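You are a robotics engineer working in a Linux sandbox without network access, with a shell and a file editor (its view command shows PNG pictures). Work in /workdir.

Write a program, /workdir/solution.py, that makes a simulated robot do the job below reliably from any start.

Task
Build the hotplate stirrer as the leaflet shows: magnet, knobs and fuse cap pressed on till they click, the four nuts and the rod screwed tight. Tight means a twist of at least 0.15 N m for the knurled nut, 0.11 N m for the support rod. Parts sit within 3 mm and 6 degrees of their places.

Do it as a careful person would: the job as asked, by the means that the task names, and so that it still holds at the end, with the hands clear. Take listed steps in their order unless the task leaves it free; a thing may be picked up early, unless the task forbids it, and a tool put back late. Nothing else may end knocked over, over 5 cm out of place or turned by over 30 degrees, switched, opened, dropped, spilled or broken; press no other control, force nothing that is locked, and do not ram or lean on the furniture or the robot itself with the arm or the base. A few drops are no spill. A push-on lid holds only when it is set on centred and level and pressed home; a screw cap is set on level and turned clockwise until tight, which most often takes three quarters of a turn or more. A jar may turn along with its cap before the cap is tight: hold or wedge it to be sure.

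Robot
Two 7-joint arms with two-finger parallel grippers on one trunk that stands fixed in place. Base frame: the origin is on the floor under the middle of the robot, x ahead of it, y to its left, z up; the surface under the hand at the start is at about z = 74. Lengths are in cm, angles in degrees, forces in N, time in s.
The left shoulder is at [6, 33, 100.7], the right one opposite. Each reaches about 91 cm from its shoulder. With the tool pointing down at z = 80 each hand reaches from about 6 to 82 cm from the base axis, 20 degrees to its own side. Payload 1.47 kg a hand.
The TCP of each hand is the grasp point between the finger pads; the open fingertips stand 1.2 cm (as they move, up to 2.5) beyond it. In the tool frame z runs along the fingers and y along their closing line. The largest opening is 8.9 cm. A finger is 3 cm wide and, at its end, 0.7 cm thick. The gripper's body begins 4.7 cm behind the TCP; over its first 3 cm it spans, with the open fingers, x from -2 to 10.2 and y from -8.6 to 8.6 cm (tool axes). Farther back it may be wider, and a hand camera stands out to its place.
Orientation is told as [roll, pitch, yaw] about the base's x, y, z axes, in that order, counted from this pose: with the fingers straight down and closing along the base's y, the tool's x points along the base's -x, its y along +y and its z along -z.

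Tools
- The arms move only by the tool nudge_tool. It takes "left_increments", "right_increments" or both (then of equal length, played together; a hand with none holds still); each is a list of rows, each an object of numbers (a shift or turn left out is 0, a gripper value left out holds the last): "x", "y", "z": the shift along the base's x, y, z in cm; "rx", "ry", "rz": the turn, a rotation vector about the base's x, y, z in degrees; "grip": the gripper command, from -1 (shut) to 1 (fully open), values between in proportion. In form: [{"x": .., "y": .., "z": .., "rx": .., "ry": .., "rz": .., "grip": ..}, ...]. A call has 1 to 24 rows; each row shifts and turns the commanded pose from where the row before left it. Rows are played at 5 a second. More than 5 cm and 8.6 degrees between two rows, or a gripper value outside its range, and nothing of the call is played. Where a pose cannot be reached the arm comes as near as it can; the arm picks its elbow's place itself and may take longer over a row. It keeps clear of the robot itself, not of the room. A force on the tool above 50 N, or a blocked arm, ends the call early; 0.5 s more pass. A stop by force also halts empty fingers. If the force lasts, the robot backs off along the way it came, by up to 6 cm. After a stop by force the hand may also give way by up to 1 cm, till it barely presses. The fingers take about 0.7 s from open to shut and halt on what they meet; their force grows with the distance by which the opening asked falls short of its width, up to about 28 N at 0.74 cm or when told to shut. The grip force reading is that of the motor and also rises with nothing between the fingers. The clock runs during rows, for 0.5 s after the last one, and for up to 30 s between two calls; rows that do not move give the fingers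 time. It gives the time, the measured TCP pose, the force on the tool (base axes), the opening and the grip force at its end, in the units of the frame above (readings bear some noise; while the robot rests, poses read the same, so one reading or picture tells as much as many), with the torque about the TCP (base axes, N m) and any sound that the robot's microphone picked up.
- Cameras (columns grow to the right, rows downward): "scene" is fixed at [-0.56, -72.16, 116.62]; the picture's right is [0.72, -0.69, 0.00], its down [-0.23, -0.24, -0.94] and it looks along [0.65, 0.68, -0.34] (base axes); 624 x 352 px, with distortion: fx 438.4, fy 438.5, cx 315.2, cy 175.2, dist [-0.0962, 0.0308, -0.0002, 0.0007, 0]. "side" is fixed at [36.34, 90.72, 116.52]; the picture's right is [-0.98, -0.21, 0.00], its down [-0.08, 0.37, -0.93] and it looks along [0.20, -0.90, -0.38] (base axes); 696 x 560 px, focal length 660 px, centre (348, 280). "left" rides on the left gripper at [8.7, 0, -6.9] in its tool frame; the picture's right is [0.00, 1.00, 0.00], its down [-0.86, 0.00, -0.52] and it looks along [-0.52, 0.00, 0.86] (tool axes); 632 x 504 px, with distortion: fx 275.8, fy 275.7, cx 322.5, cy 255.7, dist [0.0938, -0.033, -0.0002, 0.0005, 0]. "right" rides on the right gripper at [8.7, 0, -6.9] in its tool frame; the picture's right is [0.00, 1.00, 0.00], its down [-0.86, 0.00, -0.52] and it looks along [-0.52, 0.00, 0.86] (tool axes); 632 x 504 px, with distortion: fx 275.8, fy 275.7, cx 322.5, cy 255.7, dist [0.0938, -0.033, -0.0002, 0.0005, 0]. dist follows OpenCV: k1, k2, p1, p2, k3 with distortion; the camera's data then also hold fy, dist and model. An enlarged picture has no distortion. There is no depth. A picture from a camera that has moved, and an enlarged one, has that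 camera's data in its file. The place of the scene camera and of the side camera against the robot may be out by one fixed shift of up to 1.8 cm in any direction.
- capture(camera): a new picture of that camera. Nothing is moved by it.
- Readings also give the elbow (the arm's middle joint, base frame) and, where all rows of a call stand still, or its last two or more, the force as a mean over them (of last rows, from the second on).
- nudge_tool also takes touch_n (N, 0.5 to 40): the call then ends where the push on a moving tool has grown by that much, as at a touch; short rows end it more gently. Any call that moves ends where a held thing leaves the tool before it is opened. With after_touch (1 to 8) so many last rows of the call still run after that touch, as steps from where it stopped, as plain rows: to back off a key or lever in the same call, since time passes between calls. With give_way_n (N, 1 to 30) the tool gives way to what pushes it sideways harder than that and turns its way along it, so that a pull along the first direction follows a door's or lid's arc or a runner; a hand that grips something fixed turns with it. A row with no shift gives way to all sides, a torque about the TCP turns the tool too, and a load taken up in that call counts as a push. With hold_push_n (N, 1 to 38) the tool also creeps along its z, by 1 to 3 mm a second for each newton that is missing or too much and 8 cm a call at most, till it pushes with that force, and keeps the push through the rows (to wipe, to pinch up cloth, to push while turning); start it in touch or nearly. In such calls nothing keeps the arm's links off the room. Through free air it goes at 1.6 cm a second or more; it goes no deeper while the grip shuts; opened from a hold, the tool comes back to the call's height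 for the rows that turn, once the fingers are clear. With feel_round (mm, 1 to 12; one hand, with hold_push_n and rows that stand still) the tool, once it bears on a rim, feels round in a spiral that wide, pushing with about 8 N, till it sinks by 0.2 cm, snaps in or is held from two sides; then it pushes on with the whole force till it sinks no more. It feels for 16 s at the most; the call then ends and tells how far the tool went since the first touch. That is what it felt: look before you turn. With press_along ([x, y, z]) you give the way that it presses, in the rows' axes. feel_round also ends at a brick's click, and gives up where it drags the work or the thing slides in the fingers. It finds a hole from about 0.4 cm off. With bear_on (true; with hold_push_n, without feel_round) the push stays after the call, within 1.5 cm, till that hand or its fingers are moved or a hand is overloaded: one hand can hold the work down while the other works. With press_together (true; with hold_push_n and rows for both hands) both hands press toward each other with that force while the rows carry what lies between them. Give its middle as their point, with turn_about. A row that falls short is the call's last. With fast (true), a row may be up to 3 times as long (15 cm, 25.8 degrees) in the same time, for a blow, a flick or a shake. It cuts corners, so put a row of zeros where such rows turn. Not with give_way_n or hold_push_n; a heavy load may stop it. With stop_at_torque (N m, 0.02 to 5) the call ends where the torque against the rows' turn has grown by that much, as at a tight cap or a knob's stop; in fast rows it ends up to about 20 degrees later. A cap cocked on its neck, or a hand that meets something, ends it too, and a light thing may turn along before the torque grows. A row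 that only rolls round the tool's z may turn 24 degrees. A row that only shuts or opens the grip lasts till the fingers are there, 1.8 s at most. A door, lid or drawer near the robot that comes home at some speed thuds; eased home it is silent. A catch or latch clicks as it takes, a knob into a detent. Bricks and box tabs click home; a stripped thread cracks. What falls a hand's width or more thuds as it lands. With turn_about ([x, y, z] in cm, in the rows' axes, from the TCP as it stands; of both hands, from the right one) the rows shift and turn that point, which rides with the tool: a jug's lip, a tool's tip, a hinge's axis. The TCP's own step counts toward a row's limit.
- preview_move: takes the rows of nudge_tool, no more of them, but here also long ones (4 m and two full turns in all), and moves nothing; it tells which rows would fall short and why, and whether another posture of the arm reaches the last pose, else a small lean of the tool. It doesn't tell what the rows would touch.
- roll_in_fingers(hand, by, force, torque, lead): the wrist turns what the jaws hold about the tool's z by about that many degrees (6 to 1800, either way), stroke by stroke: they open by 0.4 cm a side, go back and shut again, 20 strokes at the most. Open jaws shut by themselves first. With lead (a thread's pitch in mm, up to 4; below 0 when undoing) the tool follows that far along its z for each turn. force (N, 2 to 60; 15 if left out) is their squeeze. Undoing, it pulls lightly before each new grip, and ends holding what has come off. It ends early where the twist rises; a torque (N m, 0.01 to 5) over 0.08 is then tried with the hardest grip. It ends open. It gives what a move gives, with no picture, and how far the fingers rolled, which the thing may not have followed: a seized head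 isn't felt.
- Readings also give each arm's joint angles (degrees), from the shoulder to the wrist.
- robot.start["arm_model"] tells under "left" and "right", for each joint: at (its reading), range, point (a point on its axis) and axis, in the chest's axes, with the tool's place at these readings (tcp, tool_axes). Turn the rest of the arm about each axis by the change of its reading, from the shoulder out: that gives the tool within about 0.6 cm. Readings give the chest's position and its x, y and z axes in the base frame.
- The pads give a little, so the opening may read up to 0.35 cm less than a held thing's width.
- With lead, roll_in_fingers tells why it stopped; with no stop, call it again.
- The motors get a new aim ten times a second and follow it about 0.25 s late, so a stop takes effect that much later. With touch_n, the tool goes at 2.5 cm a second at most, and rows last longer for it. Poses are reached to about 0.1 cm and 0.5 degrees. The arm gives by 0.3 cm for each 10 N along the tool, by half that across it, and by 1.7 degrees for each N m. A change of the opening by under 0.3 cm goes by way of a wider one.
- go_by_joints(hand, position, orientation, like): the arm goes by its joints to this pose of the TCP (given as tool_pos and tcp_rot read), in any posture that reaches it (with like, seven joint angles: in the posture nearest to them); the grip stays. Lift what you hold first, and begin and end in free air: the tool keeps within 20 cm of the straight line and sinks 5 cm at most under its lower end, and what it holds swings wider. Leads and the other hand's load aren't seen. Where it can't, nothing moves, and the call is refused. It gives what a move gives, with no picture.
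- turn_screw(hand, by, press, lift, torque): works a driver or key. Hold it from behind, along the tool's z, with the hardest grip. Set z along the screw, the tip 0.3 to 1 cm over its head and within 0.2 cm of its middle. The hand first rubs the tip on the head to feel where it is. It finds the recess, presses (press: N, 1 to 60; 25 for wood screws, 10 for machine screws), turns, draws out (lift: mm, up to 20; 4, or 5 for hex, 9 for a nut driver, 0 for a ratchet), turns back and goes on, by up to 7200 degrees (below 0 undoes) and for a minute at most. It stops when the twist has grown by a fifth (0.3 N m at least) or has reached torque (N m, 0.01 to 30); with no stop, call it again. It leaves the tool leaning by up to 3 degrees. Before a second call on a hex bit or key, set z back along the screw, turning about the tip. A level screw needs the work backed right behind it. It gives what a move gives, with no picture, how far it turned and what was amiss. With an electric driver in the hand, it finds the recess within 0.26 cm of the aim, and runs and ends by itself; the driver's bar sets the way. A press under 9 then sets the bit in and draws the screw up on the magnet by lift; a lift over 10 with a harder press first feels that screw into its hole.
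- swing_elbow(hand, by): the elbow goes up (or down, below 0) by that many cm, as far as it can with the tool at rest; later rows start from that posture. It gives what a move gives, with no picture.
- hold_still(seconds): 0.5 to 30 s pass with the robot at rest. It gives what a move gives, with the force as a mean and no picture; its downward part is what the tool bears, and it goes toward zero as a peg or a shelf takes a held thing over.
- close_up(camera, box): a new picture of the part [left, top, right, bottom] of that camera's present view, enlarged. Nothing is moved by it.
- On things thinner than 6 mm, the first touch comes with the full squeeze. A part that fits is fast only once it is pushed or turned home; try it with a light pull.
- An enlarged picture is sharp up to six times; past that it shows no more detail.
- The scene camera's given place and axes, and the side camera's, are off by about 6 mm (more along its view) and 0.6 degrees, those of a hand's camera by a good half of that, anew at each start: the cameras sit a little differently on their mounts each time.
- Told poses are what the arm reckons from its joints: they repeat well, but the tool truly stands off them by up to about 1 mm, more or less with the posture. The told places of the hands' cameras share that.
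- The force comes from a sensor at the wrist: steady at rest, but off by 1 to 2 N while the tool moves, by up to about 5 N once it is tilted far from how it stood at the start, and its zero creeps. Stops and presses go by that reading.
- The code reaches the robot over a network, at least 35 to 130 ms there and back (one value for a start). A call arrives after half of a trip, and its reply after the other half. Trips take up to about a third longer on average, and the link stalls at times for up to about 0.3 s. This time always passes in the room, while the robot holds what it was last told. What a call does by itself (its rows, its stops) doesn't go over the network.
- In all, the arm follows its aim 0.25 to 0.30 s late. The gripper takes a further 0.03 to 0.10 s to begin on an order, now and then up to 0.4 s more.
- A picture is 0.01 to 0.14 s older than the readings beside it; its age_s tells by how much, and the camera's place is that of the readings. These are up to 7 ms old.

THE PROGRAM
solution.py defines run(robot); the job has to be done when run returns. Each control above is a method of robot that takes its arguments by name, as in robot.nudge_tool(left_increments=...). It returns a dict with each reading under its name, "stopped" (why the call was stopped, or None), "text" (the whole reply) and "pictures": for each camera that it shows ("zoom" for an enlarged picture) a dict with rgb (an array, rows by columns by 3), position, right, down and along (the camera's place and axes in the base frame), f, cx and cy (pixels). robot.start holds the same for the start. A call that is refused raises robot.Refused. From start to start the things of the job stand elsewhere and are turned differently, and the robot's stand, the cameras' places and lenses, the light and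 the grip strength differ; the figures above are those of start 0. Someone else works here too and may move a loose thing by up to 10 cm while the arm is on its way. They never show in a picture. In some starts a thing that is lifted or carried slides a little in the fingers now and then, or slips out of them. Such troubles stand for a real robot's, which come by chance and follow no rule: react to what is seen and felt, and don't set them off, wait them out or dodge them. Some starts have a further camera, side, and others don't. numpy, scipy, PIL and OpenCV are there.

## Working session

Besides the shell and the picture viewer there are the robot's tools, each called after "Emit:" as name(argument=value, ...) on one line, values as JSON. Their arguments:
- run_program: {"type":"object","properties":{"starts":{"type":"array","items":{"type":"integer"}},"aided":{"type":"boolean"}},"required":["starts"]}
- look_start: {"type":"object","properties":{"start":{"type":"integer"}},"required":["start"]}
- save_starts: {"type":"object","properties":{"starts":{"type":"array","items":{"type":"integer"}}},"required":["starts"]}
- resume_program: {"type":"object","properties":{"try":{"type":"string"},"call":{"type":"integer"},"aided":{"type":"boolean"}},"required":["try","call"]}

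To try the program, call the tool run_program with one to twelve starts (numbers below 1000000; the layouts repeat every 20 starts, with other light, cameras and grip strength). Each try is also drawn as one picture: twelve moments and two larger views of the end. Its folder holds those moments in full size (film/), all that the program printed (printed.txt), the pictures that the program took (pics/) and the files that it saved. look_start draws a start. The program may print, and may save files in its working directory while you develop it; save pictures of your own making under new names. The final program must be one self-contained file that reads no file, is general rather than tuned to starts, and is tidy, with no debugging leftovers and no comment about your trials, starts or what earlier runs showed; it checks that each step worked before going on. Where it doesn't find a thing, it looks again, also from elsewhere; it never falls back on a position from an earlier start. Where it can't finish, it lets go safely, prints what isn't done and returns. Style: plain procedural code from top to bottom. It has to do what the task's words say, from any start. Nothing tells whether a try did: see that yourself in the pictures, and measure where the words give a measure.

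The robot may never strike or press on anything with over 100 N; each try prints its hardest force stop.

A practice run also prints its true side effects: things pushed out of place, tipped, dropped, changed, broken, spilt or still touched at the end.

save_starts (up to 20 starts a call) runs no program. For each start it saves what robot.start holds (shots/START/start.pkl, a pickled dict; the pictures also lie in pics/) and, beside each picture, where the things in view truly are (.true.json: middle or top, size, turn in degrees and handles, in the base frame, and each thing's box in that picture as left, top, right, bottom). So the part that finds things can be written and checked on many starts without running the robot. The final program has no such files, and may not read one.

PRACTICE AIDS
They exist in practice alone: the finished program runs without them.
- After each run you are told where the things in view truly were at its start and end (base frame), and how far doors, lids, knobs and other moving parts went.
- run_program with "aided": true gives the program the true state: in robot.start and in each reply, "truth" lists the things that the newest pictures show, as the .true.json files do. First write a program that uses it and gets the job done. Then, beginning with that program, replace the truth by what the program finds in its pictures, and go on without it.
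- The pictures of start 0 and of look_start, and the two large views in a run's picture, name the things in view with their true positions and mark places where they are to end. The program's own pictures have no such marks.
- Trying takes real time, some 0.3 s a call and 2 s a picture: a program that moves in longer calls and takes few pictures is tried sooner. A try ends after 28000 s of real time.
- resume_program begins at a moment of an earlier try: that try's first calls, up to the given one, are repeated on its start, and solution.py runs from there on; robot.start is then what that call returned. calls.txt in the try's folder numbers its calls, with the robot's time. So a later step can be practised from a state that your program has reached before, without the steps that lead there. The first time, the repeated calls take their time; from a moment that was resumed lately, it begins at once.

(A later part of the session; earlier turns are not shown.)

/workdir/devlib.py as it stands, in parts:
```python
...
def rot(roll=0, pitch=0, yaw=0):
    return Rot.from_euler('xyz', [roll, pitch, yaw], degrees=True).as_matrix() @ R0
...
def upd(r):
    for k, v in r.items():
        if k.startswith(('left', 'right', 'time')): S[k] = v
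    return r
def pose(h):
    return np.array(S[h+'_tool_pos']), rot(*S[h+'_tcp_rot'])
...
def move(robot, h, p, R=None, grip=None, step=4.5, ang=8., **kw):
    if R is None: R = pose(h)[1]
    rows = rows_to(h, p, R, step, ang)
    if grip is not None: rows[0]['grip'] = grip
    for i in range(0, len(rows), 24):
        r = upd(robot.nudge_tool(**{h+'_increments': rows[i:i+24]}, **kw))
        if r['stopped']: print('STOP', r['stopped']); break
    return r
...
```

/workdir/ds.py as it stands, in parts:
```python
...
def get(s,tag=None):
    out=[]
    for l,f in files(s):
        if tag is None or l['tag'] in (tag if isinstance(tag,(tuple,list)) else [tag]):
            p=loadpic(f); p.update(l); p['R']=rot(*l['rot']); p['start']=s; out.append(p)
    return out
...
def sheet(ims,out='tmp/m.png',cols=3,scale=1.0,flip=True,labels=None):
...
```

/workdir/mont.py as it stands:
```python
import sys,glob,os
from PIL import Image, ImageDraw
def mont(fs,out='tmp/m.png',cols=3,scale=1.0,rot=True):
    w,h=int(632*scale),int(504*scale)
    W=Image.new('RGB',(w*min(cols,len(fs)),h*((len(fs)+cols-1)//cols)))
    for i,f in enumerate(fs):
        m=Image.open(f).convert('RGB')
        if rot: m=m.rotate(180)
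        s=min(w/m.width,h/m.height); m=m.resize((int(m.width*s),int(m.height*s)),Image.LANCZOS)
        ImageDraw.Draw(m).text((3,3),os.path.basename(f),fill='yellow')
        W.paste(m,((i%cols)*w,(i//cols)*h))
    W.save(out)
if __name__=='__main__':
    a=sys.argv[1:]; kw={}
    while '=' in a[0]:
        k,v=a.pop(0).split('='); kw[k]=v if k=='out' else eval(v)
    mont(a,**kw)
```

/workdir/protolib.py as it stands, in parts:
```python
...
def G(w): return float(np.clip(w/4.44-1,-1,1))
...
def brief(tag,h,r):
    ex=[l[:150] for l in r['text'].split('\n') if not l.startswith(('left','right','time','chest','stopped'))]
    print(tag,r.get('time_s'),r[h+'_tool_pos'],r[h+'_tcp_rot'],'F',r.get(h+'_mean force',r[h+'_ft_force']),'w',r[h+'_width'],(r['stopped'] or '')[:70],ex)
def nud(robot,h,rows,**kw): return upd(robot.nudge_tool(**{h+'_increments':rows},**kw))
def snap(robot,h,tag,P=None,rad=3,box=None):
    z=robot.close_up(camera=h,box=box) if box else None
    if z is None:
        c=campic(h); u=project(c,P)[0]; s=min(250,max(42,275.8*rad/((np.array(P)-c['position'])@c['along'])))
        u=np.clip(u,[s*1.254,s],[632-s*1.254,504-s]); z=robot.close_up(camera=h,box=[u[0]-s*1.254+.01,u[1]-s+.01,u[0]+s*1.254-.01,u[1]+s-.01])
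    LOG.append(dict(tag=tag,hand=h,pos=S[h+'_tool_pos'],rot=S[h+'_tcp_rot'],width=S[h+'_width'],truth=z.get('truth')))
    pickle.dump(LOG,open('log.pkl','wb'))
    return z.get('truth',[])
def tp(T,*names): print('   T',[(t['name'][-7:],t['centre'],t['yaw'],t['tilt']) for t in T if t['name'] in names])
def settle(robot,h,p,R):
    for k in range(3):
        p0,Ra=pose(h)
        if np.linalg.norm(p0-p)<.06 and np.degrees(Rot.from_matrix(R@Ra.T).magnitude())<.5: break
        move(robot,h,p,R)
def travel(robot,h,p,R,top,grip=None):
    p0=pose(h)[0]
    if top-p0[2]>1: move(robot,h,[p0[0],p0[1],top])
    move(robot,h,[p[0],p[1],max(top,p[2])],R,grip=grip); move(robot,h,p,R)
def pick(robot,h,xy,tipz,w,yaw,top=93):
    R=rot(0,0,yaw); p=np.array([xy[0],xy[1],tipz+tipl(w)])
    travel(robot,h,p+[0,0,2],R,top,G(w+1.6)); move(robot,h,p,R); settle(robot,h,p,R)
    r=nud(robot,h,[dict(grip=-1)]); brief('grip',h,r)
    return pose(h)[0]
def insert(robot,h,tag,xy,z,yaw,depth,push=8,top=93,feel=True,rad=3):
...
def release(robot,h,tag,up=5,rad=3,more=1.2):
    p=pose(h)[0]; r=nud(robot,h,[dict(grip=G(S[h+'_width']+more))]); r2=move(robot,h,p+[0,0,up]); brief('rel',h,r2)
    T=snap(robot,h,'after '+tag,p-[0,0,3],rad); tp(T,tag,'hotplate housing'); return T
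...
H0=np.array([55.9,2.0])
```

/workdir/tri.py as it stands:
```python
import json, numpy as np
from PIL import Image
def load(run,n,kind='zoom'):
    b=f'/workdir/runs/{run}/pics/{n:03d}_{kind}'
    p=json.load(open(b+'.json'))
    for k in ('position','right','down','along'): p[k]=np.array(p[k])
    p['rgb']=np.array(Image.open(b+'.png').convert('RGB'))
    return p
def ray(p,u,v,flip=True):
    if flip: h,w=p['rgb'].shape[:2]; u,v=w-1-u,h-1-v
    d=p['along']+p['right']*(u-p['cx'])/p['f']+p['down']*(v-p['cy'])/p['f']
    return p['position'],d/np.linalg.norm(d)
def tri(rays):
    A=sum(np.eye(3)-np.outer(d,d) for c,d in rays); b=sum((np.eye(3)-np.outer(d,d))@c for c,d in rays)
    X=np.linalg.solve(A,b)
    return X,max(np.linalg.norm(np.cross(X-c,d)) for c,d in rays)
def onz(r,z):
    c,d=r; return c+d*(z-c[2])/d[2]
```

View /workdir/tmp/m.png

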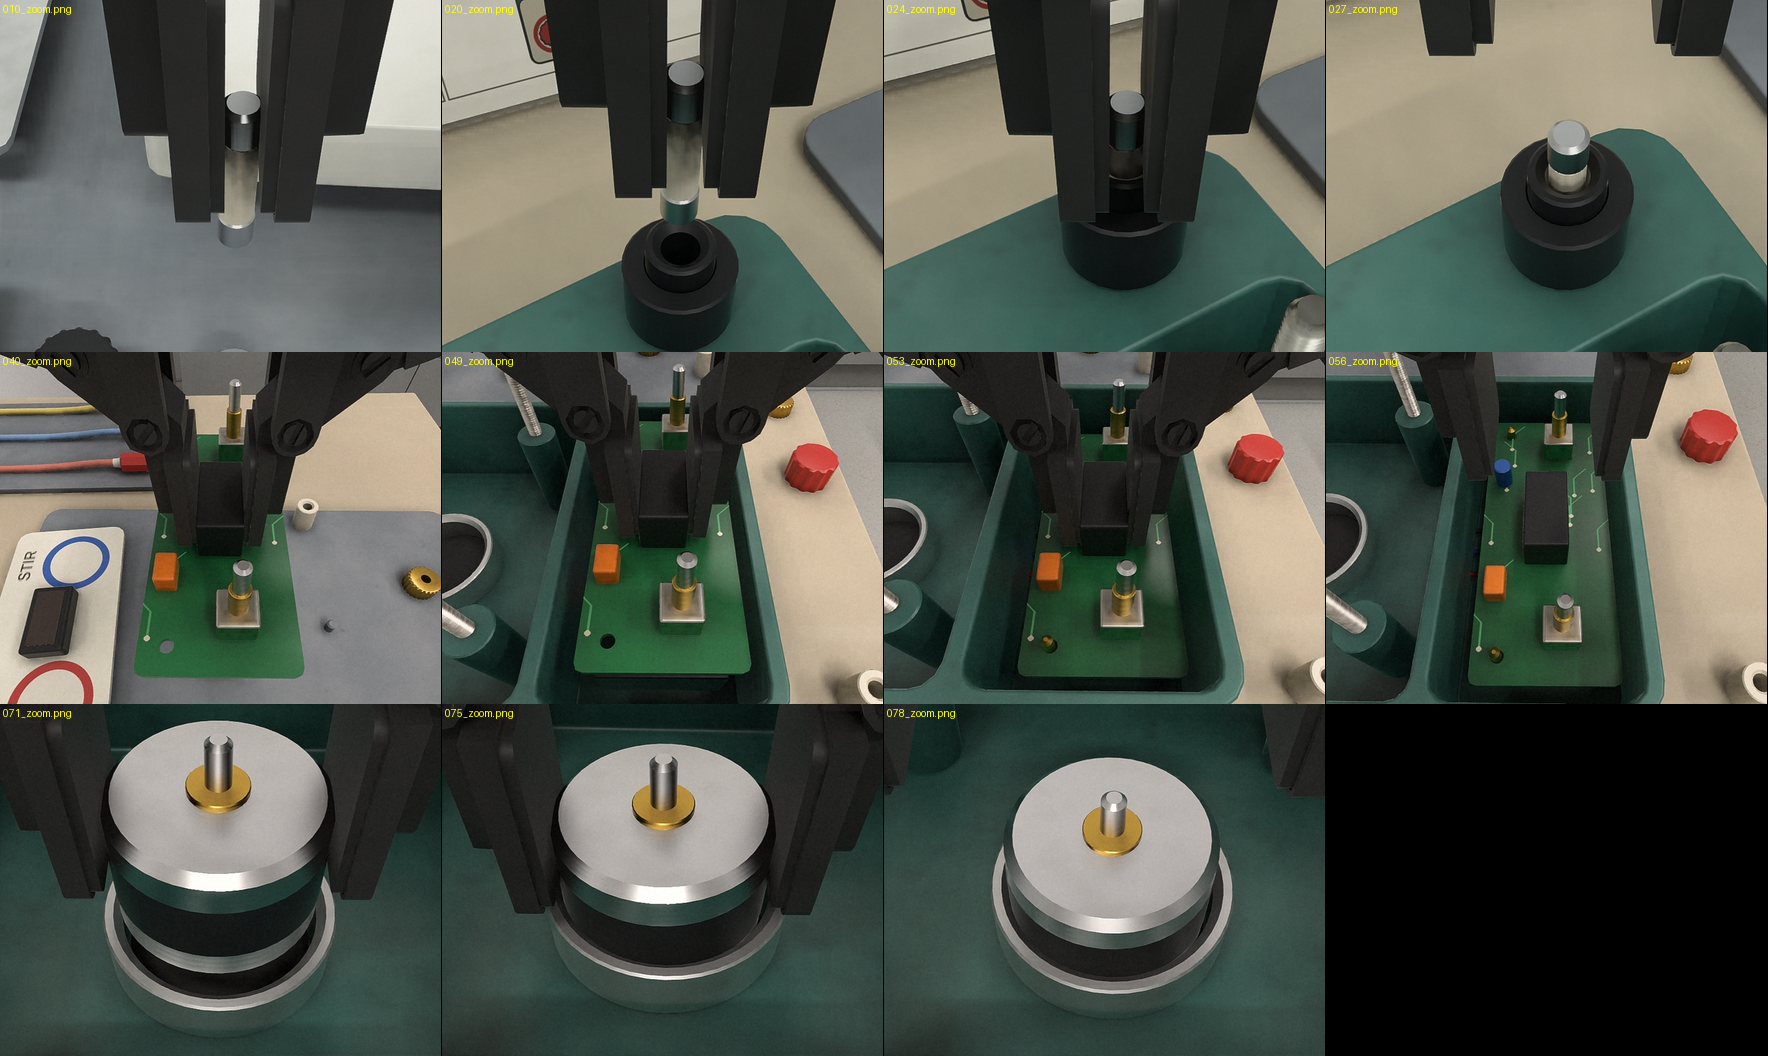

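Emit:
resume_program(try="009_start0", call=65, aided=true)

```text
start 0: the program ran to its end; ended at 194 s after 73 calls; force stops 0; side effects: none; picture: runs/010_start0/film.png
truly, at the start (base frame, cm): hotplate housing middle [55.9, 2.0, 78.7], turned -90.0 degrees; stirrer motor middle [70.4, -19.1, 76.6], turned -58.0 degrees; circuit board middle [58.5, -34.5, 77.3], turned -92.0 degrees; control panel middle [68.8, -33.1, 76.1], turned -86.0 degrees; fuse middle [50.0, 26.1, 76.2], turned -93.0 degrees; heat shield middle [46.2, 39.3, 76.7], turned -93.0 degrees; ceramic spacer middle [38.1, 8.0, 75.0], turned 150.0 degrees; ceramic spacer middle [51.7, -41.8, 75.6], turned 55.0 degrees; ceramic spacer middle [44.2, -24.5, 75.6], turned 11.0 degrees; ceramic spacer middle [43.4, -19.2, 75.6], turned 102.0 degrees; heater plate middle [63.2, 38.4, 76.9], turned -93.0 degrees; white top plate middle [62.2, 21.4, 77.4], turned -93.0 degrees; ring magnet middle [59.1, -19.9, 75.1], turned 150.0 degrees; red knob middle [36.9, -6.4, 74.9], turned 82.0 degrees; blue knob middle [40.2, -29.3, 75.5], turned 4.0 degrees; fuse cap middle [49.8, 29.8, 75.6], turned 34.0 degrees
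truly, at the end (base frame, cm): hotplate housing middle [56.0, 2.0, 78.7], turned -90.0 degrees; stirrer motor middle [58.1, 2.1, 77.4], turned -58.0 degrees; circuit board middle [46.9, 2.1, 79.5], turned -90.0 degrees; control panel middle [47.1, 2.1, 80.5], turned -90.0 degrees; fuse middle [67.3, -3.0, 81.4], turned -125.0 degrees; heat shield middle [46.2, 39.3, 76.7], turned -93.0 degrees; ceramic spacer middle [38.1, 8.0, 75.0], turned 150.0 degrees; ceramic spacer middle [51.7, -41.8, 75.6], turned 55.0 degrees; ceramic spacer middle [44.2, -24.5, 75.6], turned 11.0 degrees; ceramic spacer middle [43.4, -19.2, 75.6], turned 102.0 degrees; heater plate middle [63.2, 38.4, 76.9], turned -93.0 degrees; white top plate middle [62.2, 21.4, 77.4], turned -93.0 degrees; ring magnet middle [58.1, 2.1, 79.1], turned 150.0 degrees; red knob middle [36.9, -6.4, 74.9], turned 82.0 degrees; blue knob middle [40.2, -29.3, 75.5], turned 4.0 degrees; fuse cap middle [65.7, -0.6, 80.8], turned -82.0 degrees
grip 107.7 [59.13, -19.82, 77.08] [0.1, -0.2, 0.2] F [-0.25, -0.14, 0.13] w 4.81  []
   T [(' magnet', [58.0, 2.0, 80.9], 151.0, 1)]
touch 118.6 [58.12, 1.99, 81.04] [0.2, 0.3, 0.4] F [1.0, 0.5, -1.5] w 4.81 stopped in row 10 (right hand): the force on the tool changed by as mu ['heard: snap']
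push 120.2 [58.11, 2.0, 81.02] [0.2, 0.1, 0.3] F [-1.72, -0.72, 6.54] w 4.81  []
   T [(' magnet', [58.0, 2.0, 79.1], 151.0, 0)]
push12 121.7 [58.14, 2.02, 81.02] [0.2, 0.0, 0.3] F [-3.39, -1.89, 10.53] w 4.81  []
push16 123.3 [58.23, 2.06, 80.99] [0.4, -0.2, 0.4] F [-4.1, -2.37, 13.99] w 4.81  []
push20 124.7 [58.28, 2.07, 80.85] [0.5, -0.2, 0.4] F [-5.56, -3.48, 17.23] w 4.81  []
push25 126.1 [58.4, 2.06, 80.19] [0.6, -0.4, 0.3] F [-3.96, -3.36, 17.99] w 4.76  []
rel 129.9 [58.06, 1.99, 83.81] [0.2, 0.0, 0.3] F [-0.2, -0.1, -0.2] w 6.0  []
   T [('housing', [56.0, 2.0, 78.7], -90.0, 0), (' magnet', [58.1, 2.1, 79.1], 150.0, 0)]
grip 139.2 [68.78, -33.11, 78.36] [0.1, -0.1, -86.1] F [-0.09, 0.02, 0.12] w 2.39  []
   T [('l panel', [47.0, 2.0, 82.8], -90.0, 0)]
touch 147.9 [46.91, 2.01, 82.78] [0.0, -0.1, -89.9] F [0.4, 0.2, 0.3] w 2.39 stopped in row 12 (right hand): the force on the tool changed by as mu []
push 149.5 [46.99, 2.1, 82.75] [0.0, 0.1, -90.0] F [-0.92, -0.68, 6.15] w 2.39  []
   T [('l panel', [47.1, 2.1, 80.5], -90.0, 0)]
rel 152.0 [46.88, 1.97, 87.27] [0.0, 0.1, -89.9] F [-0.4, 0.1, -0.3] w 3.61  []
   T [('housing', [56.0, 2.0, 78.7], -90.0, 0), ('l panel', [47.1, 2.1, 80.5], -90.0, 0)]
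grip 164.2 [49.83, 29.86, 77.71] [0.4, 0.1, 89.9] F [0.69, -0.12, -0.41] w 2.05  []
   T [('use cap', [65.6, -0.6, 86.5], -81.0, 2)]
touch 178.0 [65.49, -0.59, 85.12] [2.1, -0.3, -24.4] F [0.7, -0.3, -0.3] w 2.05  []
push 179.6 [65.49, -0.6, 83.5] [2.1, -0.3, -24.4] F [0.71, -0.33, 0.02] w 2.05  []
   T [('use cap', [65.6, -0.6, 81.5], -81.0, 2)]
push12 181.1 [65.55, -0.58, 82.83] [1.9, -0.5, -24.6] F [-3.5, 2.43, 7.22] w 2.05  []
push16 182.5 [65.55, -0.58, 82.82] [1.9, -0.6, -24.6] F [-8.25, 5.11, 14.74] w 2.05  []
push20 183.9 [65.55, -0.58, 82.82] [1.9, -0.7, -24.6] F [-10.92, 6.7, 18.79] w 2.05  []
push25 185.3 [65.55, -0.58, 82.81] [1.8, -0.7, -24.7] F [-14.13, 8.59, 23.87] w 2.05  []
rel 188.3 [65.66, -0.55, 86.0] [2.0, -0.3, -24.1] F [1.0, -0.7, 0.2] w 3.24  []
   T [('housing', [56.0, 2.0, 78.7], -90.0, 0), ('use cap', [65.7, -0.6, 80.8], -82.0, 0)]
```

```bash
cd /workdir; tail -1 runs/010_start0/calls.txt | cut -c1-200
cat devlib.py protolib.py > solution.py; cat >> solution.py <<'EOF'
def run(robot):
    upd(robot.start); upd(robot.hold_still(seconds=.5))
    h='right'; H0=np.array([56.0,2.0])
    R=rot(0,0,-56); p=np.array([65.7,-.6,80.5+2.5]); travel(robot,h,p,R,93,G(3.0)); brief('grip',h,nud(robot,h,[dict(grip=-1)]))
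    insert(robot,h,'fuse cap',H0+[11.4,-5],83+.75+2.53,-56,2.0,top=88,feel=False)
    for f in (12,16): brief('push%d'%f,h,nud(robot,h,[{}]*4,hold_push_n=f))
    release(robot,h,'fuse cap')
    for n,xy,z,v in (('red knob',(36.9,-6.4),74,4.7),('blue knob',(40.2,-29.3),74.6,-4.7)):
        pick(robot,h,xy,z+.4,3,-90)
        insert(robot,h,n,H0+[-9.3,v],81.4+.4+2.47,-90,1.6,top=88,feel=False)
        for f in (12,16): brief('push%d'%f,h,nud(robot,h,[{}]*4,hold_push_n=f))
        release(robot,h,n)
    snap(robot,h,'front',[46.9,2,80],9)
EOF
```

```text
138 193.6 s nudge_tool
```

Emit:
resume_program(try="010_start0", call=138, aided=true)

```text
start 0: the program ran to its end; ended at 264 s after 62 calls; force stops 0; side effects: none; picture: runs/011_start0/film.png
truly, at the start (base frame, cm): hotplate housing middle [55.9, 2.0, 78.7], turned -90.0 degrees; stirrer motor middle [70.4, -19.1, 76.6], turned -58.0 degrees; circuit board middle [58.5, -34.5, 77.3], turned -92.0 degrees; control panel middle [68.8, -33.1, 76.1], turned -86.0 degrees; fuse middle [50.0, 26.1, 76.2], turned -93.0 degrees; heat shield middle [46.2, 39.3, 76.7], turned -93.0 degrees; ceramic spacer middle [38.1, 8.0, 75.0], turned 150.0 degrees; ceramic spacer middle [51.7, -41.8, 75.6], turned 55.0 degrees; ceramic spacer middle [44.2, -24.5, 75.6], turned 11.0 degrees; ceramic spacer middle [43.4, -19.2, 75.6], turned 102.0 degrees; heater plate middle [63.2, 38.4, 76.9], turned -93.0 degrees; white top plate middle [62.2, 21.4, 77.4], turned -93.0 degrees; ring magnet middle [59.1, -19.9, 75.1], turned 150.0 degrees; red knob middle [36.9, -6.4, 74.9], turned 82.0 degrees; blue knob middle [40.2, -29.3, 75.5], turned 4.0 degrees; fuse cap middle [49.8, 29.8, 75.6], turned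 34.0 degrees
truly, at the end (base frame, cm): hotplate housing middle [56.0, 2.0, 78.7], turned -90.0 degrees; stirrer motor middle [58.1, 2.1, 77.4], turned -58.0 degrees; circuit board middle [46.9, 2.1, 79.5], turned -90.0 degrees; control panel middle [47.1, 2.1, 80.5], turned -90.0 degrees; heat shield middle [46.2, 39.3, 76.7], turned -93.0 degrees; ceramic spacer middle [38.1, 8.0, 75.0], turned 150.0 degrees; ceramic spacer middle [51.7, -41.8, 75.6], turned 55.0 degrees; ceramic spacer middle [44.2, -24.5, 75.6], turned 11.0 degrees; ceramic spacer middle [43.4, -19.2, 75.6], turned 102.0 degrees; heater plate middle [63.2, 38.4, 76.9], turned -93.0 degrees; white top plate middle [62.2, 21.4, 77.4], turned -93.0 degrees; ring magnet middle [58.1, 2.1, 79.1], turned 150.0 degrees; red knob middle [47.2, 7.3, 81.7], turned 77.0 degrees; blue knob middle [47.4, -2.9, 81.7], turned 15.0 degrees; fuse cap middle [67.7, -2.7, 82.7], turned -78.0 degrees; knurled nut middle [44.5, -35.8, 75.1], turned -100.0 degrees
grip 200.8 [65.67, -0.64, 82.93] [-0.3, -0.1, -56.1] F [-0.26, 0.04, 0.62] w 2.0  []
   T [('use cap', [67.4, -3.0, 85.0], -81.0, 1)]
touch 208.9 [67.37, -2.98, 84.53] [-0.5, -0.1, -55.6] F [-0.5, -0.3, -7.3] w 2.0 stopped in row 12 (right hand): the force on the tool changed by as mu ['heard: snap']
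push 210.5 [67.54, -2.87, 85.09] [0.0, -0.2, -55.5] F [-1.96, -0.72, 7.27] w 2.0  ['heard: pop']
   T [('use cap', [67.5, -2.9, 83.0], -81.0, 0)]
push12 212.0 [67.56, -2.86, 85.09] [0.1, -0.2, -55.5] F [-1.98, -1.06, 10.82] w 2.0  []
push16 213.4 [67.63, -2.83, 85.06] [0.2, -0.3, -55.5] F [-3.5, -1.77, 14.68] w 2.0  []
rel 216.0 [67.38, -2.96, 88.67] [-0.3, 0.1, -55.5] F [-0.1, 0.3, 0.3] w 3.2  []
   T [('housing', [56.0, 2.0, 78.7], -90.0, 0), ('use cap', [67.7, -2.7, 82.7], -78.0, 21)]
grip 226.3 [36.93, -6.3, 76.91] [0.0, 0.0, -90.1] F [-0.02, 0.02, 0.18] w 2.97  []
   T [('ed knob', [46.7, 6.6, 83.0], 81.0, 0)]
touch 231.8 [46.71, 6.74, 84.32] [0.0, 0.0, -90.1] F [0.2, 0.2, 0.6] w 2.97 stopped in row 5 (right hand): the force on the tool changed by as muc []
push 233.3 [46.77, 6.81, 84.29] [0.1, 0.1, -90.1] F [-1.46, -1.15, 6.81] w 2.97  []
   T [('ed knob', [46.8, 6.7, 82.3], 81.0, 0)]
push12 234.8 [46.82, 6.85, 84.28] [0.1, 0.2, -90.1] F [-2.66, -2.15, 11.34] w 2.97  []
push16 236.2 [46.91, 6.99, 84.19] [0.3, 0.4, -90.0] F [-2.14, -1.47, 13.97] w 2.97  []
rel 239.0 [46.66, 6.7, 88.13] [-0.1, 0.0, -90.1] F [0.2, 0.0, 0.5] w 4.16  []
   T [('housing', [56.0, 2.0, 78.7], -90.0, 0), ('ed knob', [47.2, 7.3, 81.7], 77.0, 47)]
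grip 248.6 [40.27, -29.32, 77.41] [0.1, -0.1, -90.3] F [-0.17, 0.04, 0.3] w 2.99  []
   T [('ue knob', [46.7, -2.7, 83.2], 5.0, 1)]
touch 256.1 [46.69, -2.7, 84.2] [0.2, 0.0, -89.8] F [0.0, 0.2, 0.5] w 2.99 stopped in row 5 (right hand): the force on the tool changed by as muc []
push 257.7 [46.77, -2.64, 84.21] [0.3, 0.2, -89.8] F [-1.91, -1.05, 7.19] w 2.99  []
   T [('ue knob', [46.8, -2.6, 82.3], 5.0, 1)]
push12 259.2 [46.85, -2.59, 84.2] [0.3, 0.2, -89.8] F [-2.95, -1.71, 11.46] w 2.99  []
push16 260.6 [46.93, -2.54, 84.12] [0.5, 0.3, -89.8] F [-2.68, -2.26, 14.38] w 2.99  []
rel 263.4 [46.67, -2.72, 88.21] [0.2, 0.0, -89.8] F [-0.2, 0.1, -0.1] w 4.21  []
   T [('housing', [56.0, 2.0, 78.7], -90.0, 0), ('ue knob', [47.4, -2.9, 81.7], 15.0, 42)]
```

```bash
cd /workdir; python3 mont.py cols=4 scale=0.7 $(ls runs/010_start0/pics/*zoom.png | head -7) runs/011_start0/pics/*zoom.png
```

```text
(no output)
```

View /workdir/tmp/m.png

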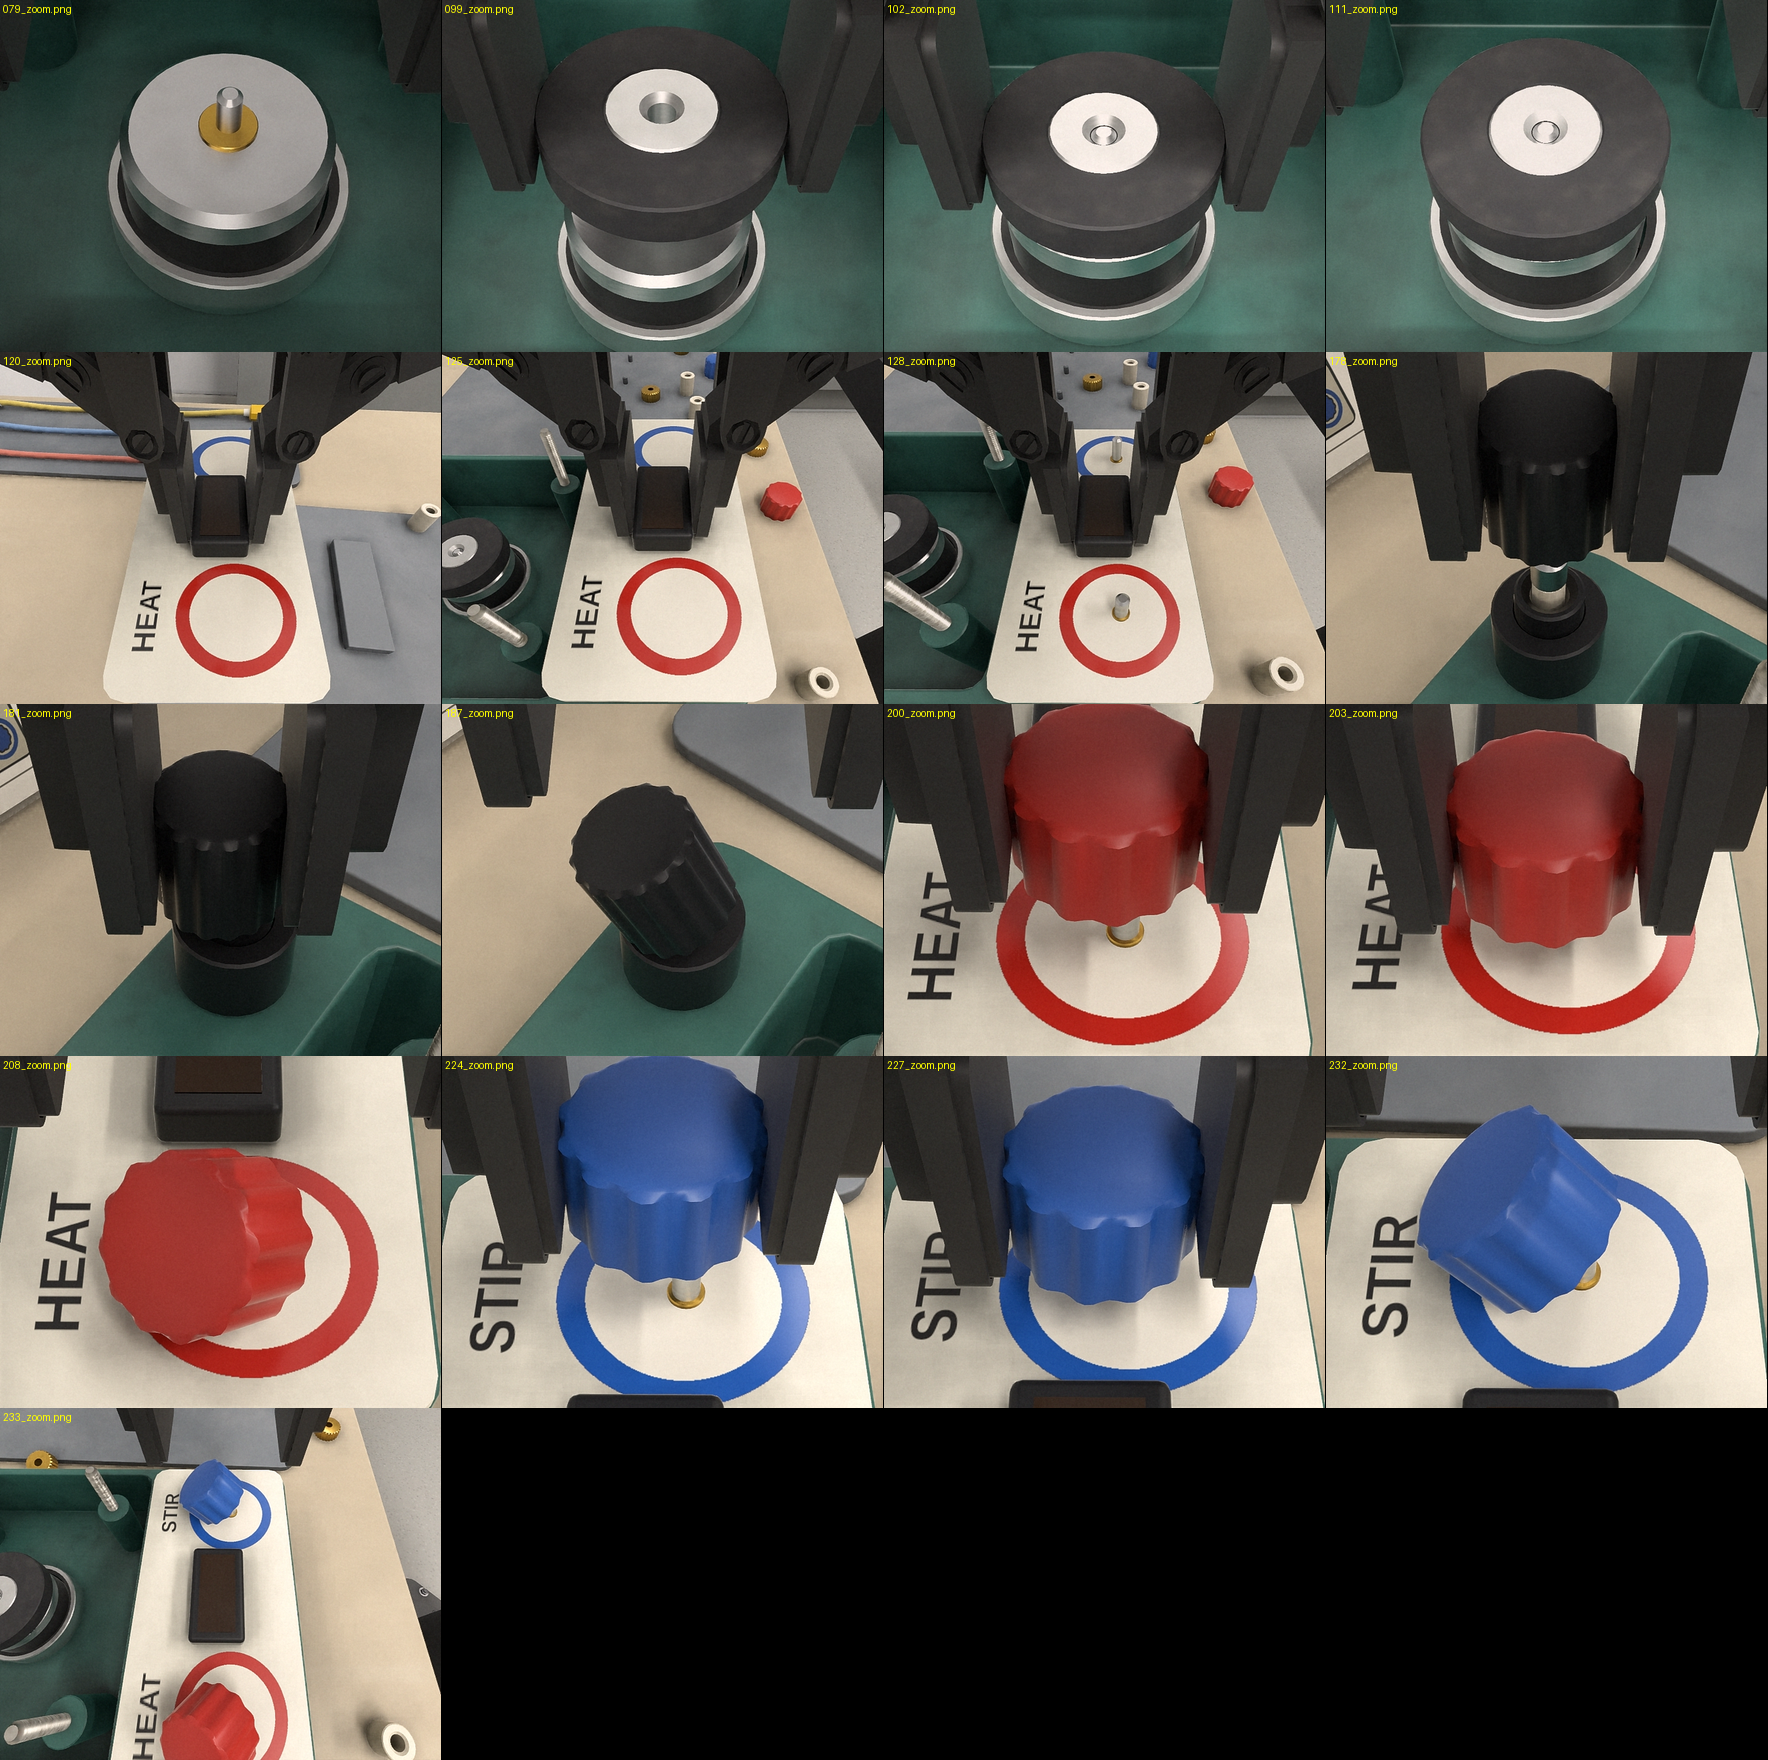

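Emit:
save_starts(starts=[20,40,60])

```text
shots/20: start.pkl, pics/000_scene.true.json, pics/000_right.true.json, pics/000_left.true.json, pics/000_side.true.json
shots/40: start.pkl, pics/000_scene.true.json, pics/000_right.true.json, pics/000_left.true.json, pics/000_side.true.json
shots/60: start.pkl, pics/000_scene.true.json, pics/000_right.true.json, pics/000_left.true.json, pics/000_side.true.json
```

```bash
cd /workdir; sed -n '/^def run/,$p' runs/006_start0/solution.py | cut -c1-220; python3 -c "
from ds import *
P=get(0,('heater plate','fuse','rodtop','rod'))
sheet([p['rgb'] for p in P],cols=2,scale=1,flip=False,labels=[p['tag'] for p in P])
"
```

```text
def run(robot):
    global T0; T0=time.time()
    upd(robot.start); h='left'
    sc=robot.start['pictures']['side']
    def sz(P,s):
        u=project(sc,P)[0]; r=robot.close_up(camera='side',box=[int(u[0]-s*1.24),max(0,int(u[1]-s)),int(u[0]+s*1.24),min(560,int(u[1]+s))])
        print([(t['name'],t['centre'],t['yaw'],t['tilt']) for t in r['truth'] if t['name'] in('heat shield','white top plate')])
    move(robot,'right',[40,-30,110],rot())
    s=find(robot.start,'heat shield')[0]; a=np.radians(s['yaw']+90); c=np.array(s['centre'])
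    left=np.array([-np.sin(a),np.cos(a),0])
    g=c+left*6.55; R=rot(0,0,s['yaw']+90)
    print(robot.preview_move(left_increments=[{'x':70}])['text'])
    print(robot.preview_move(left_increments=[{'x':10,'rz':40}])['text'])
    move(robot,h,[g[0],g[1],110],R,grip=-0.6)
    move(robot,h,[g[0],g[1],82],R)
    r=move(robot,h,[g[0],g[1],78.95],R,step=0.5,touch_n=4); show('down',h,r)
    r=upd(robot.nudge_tool(left_increments=[{'grip':-1}])); show('grip',h,r)
    r=upd(robot.nudge_tool(left_increments=[{'z':0.5}]*8+[{}]*3)); show('lift',h,r)
    sz(c,90); robot.close_up(camera=h,box=[0,0,632,504])
    show('hold',h,upd(robot.hold_still(seconds=5))); sz(c,90)
    move(robot,h,[g[0],g[1],100],R,step=3)
    move(robot,h,[58.05,8.6,100],rot(),step=3)
    r=move(robot,h,[58.05,8.6,87.5],rot(),step=2); show('hover',h,r)
    sz([58,2,84],70); robot.close_up(camera=h,box=[0,0,632,504])
    r=move(robot,h,[58.05,8.6,82],rot(),step=0.3,touch_n=4); show('set',h,r)
    sz([58,2,84],70)
    r=upd(robot.nudge_tool(left_increments=[{'grip':-0.7},{},{'z':3},{'z':4},{'z':4},{'z':4},{'z':4}])); show('rel',h,r)
    sz([58,2,84],70)
    s=find(robot.start,'white top plate')[0]; c=np.array(s['centre'])
    R,hd=side(26,s['yaw']+45)
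    corner=c-hd*9.2
    w=3.6
    tip=corner+hd*1.7+[0,0,-0.1]
    tcp=tip-R[:,2]*2.45
    move(robot,h,[45,38,103],rot(0,0,42),grip=w/4.44-1)
    r=move(robot,h,tcp-hd*4+[0,0,10],R); show('pre',h,r)
    r=move(robot,h,tcp-hd*4,R,step=0.5,touch_n=5); show('pre2',h,r)
    sz(corner,80); robot.close_up(camera=h,box=[0,0,632,504])
    r=move(robot,h,tcp,R,step=0.3,touch_n=3); show('in',h,r)
    sz(corner,60)
    R2,_=side(12,s['yaw']+45)
    tip2=corner+hd*2.0+[0,0,2.6]
    r=move(robot,h,tip2-R2[:,2]*2.45,R2,step=0.3,ang=1.5); show('tilt',h,r)
    sz(corner,60)
    r=upd(robot.nudge_tool(left_increments=[{'grip':-0.3},{'grip':-0.4},{'grip':-0.5},{'grip':-1},{},{}])); show('grip',h,r)
    sz(corner,60)
    R3,_=side(0,s['yaw']+45)
    r=move(robot,h,tip2-R3[:,2]*2.45+[0,0,7],R3,step=0.7); show('lift',h,r)
    show('hold',h,upd(robot.hold_still(seconds=3)))
    sz(corner+[3,-3,6],80); robot.close_up(camera=h,box=[0,0,632,504])
    R4,_=side(-35,s['yaw']+45)
    r=move(robot,h,tip2-R4[:,2]*2.45+[0,0,26],R4,step=1.5); show('up',h,r)
    robot.capture(camera='scene'); robot.capture(camera='side')
    P=tip2+[0,0,26]+R4[:,2]*7
    u=project(robot.start['pictures']['scene'],P)[0]; robot.close_up(camera='scene',box=[int(u[0]-70),max(0,int(u[1]-40)),int(u[0]+70),int(u[1]+40)])
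    sz(P,90)
    show('hold',h,upd(robot.hold_still(seconds=3)))
```

View /workdir/tmp/m.png

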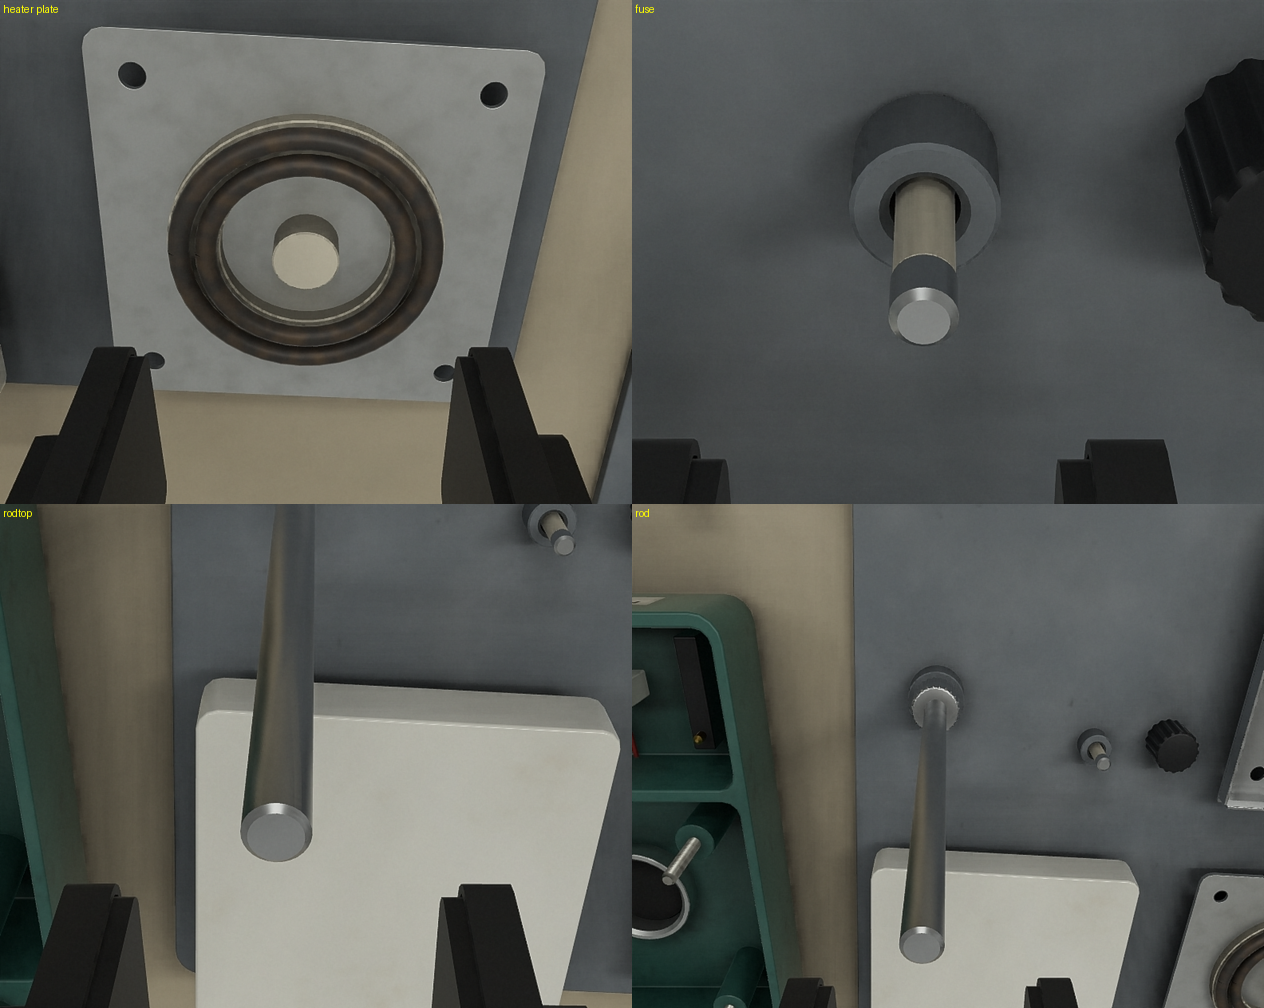

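```bash
cd /workdir
python3 -c "
from ds import *
from tri import ray,onz
import pickle
a,b=get(0,('rodtop','rod'))
print(onz(ray(b,471,258,False),77.8))
for z in (76.5,77,77.5): print(onz(ray(b,304,204,False),z))
for z in (95,95.5,96,96.5): print(onz(ray(a,276,330,False),z), (z-a['position'][2])/ray(a,276,330,False)[1][2]*(ray(a,276,330,False)[1]@a['along'])*71/a['f'])
h=get(0,'heater plate')[0]
for u,v,z in ((273,260,77.7),(338,260,77.7),(220,240,77.1),(391,240,77.1),(168,240,77.1),(443,240,77.1),(132,75,76.5),(494,94,76.5)): print(onz(ray(h,u,v,False),z))
for s in (0,20,40,60): print(s,pickle.load(open(f'shots/{s}/start.pkl','rb'))['pictures']['left']['f'])
"
```

```text
[49.52346413 25.71505764 77.8       ]
[47.35525689 17.86886725 76.5       ]
[47.21686001 17.87828349 77.        ]
[47.07846313 17.88769973 77.5       ]
[47.96683106 17.8179543  95.        ] 1.0820201628490014
[47.61411753 17.8422481  95.5       ] 1.0417064459023175
[47.26140401 17.8665419  96.        ] 1.0013927289556332
[46.90869048 17.89083571 96.5       ] 0.9610790120089492
[62.9331771  37.02512385 77.7       ]
[62.94125512 38.98433913 77.7       ]
[62.57758534 35.38375604 77.1       ]
[62.59910721 40.61258566 77.1       ]
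[62.57104112 33.79380962 77.1       ]
[62.60565231 42.20274614 77.1       ]
[57.5957277  33.22753819 76.5       ]
[58.18725715 43.38786578 76.5       ]
0 275.8
20 275.8
40 275.8
60 275.8
```

```bash
cd /workdir; python3 -c "
import pickle
for s in (0,20,40,60): print(s,pickle.load(open(f'shots/{s}/start.pkl','rb'))['pictures']['left']['position'],pickle.load(open(f'shots/{s}/start.pkl','rb'))['pictures']['scene']['position'],pickle.load(open(f'shots/{s}/start.pkl','rb'))['pictures']['left']['rgb'].mean())
"
cat >> protolib.py <<'EOF'
def drag(robot,dx):
    h='right'; R=rot(0,0,-90); p=np.array([55.9-5.1,2,79.8])
    travel(robot,h,p,R,93,G(3.1)); nud(robot,h,[dict(grip=-1)]); move(robot,h,p+[dx-.15,0,0],R,step=.6)
    nud(robot,h,[dict(grip=G(3))]); move(robot,h,p+[dx,0,14],R)
    T=snap(robot,h,'housing',[52,2,78],14); t=[t for t in T if t['name']=='hotplate housing'][0]; print(t)
    a=np.radians(t['yaw']+90); c=np.array(t['centre'][:2]); M=np.array([[np.cos(a),-np.sin(a)],[np.sin(a),np.cos(a)]])
    return (lambda u,v: c+M@[u,v]), np.degrees(a)
def ins2(robot,h,tag,xy,z,yaw,depth,push=8,top=93,rad=3,feel=3):
    R=rot(0,0,yaw); p=np.array([xy[0],xy[1],z+.5])
    travel(robot,h,p,R,top); settle(robot,h,p,R)
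    T=snap(robot,h,'hover '+tag,p-[0,0,3.6],rad); tp(T,tag)
    n=int(np.ceil((depth+.8)/.12)); r=nud(robot,h,[dict(z=-(depth+.8)/min(n,24))]*min(n,24),touch_n=2.5); brief('touch',h,r)
    if feel and pose(h)[0][2]>z-.25:
        r=nud(robot,h,[{}]*3,hold_push_n=push,feel_round=feel); brief('feel',h,r)
    else:
        r=nud(robot,h,[{}]*5,hold_push_n=push); brief('push',h,r)
    T=snap(robot,h,'in '+tag,pose(h)[0]-[0,0,3],rad); tp(T,tag)
def screw(robot,h,tag,by,torque,lead,force=15,n=3):
    for k in range(n):
        r=upd(robot.roll_in_fingers(hand=h,by=by,force=force,torque=torque,lead=lead)); brief('roll',h,r); print('   ',r['stopped'])
        tp(snap(robot,h,'roll '+tag,pose(h)[0]-[0,0,2.5],3),tag)
EOF
```

```text
0 [ 27.79  14.23 117.41] [ -0.56 -72.16 116.62] 99.17393447357846
20 [ 34.52  16.77 109.89] [ 74.09 -12.61 182.56] 131.70733813039985
40 [ 33.76  18.28 107.99] [ 95.91 -62.61 144.09] 133.07184925658026
60 [ 36.2   11.73 110.45] [ 20.04  15.38 179.99] 122.11530331190141
```

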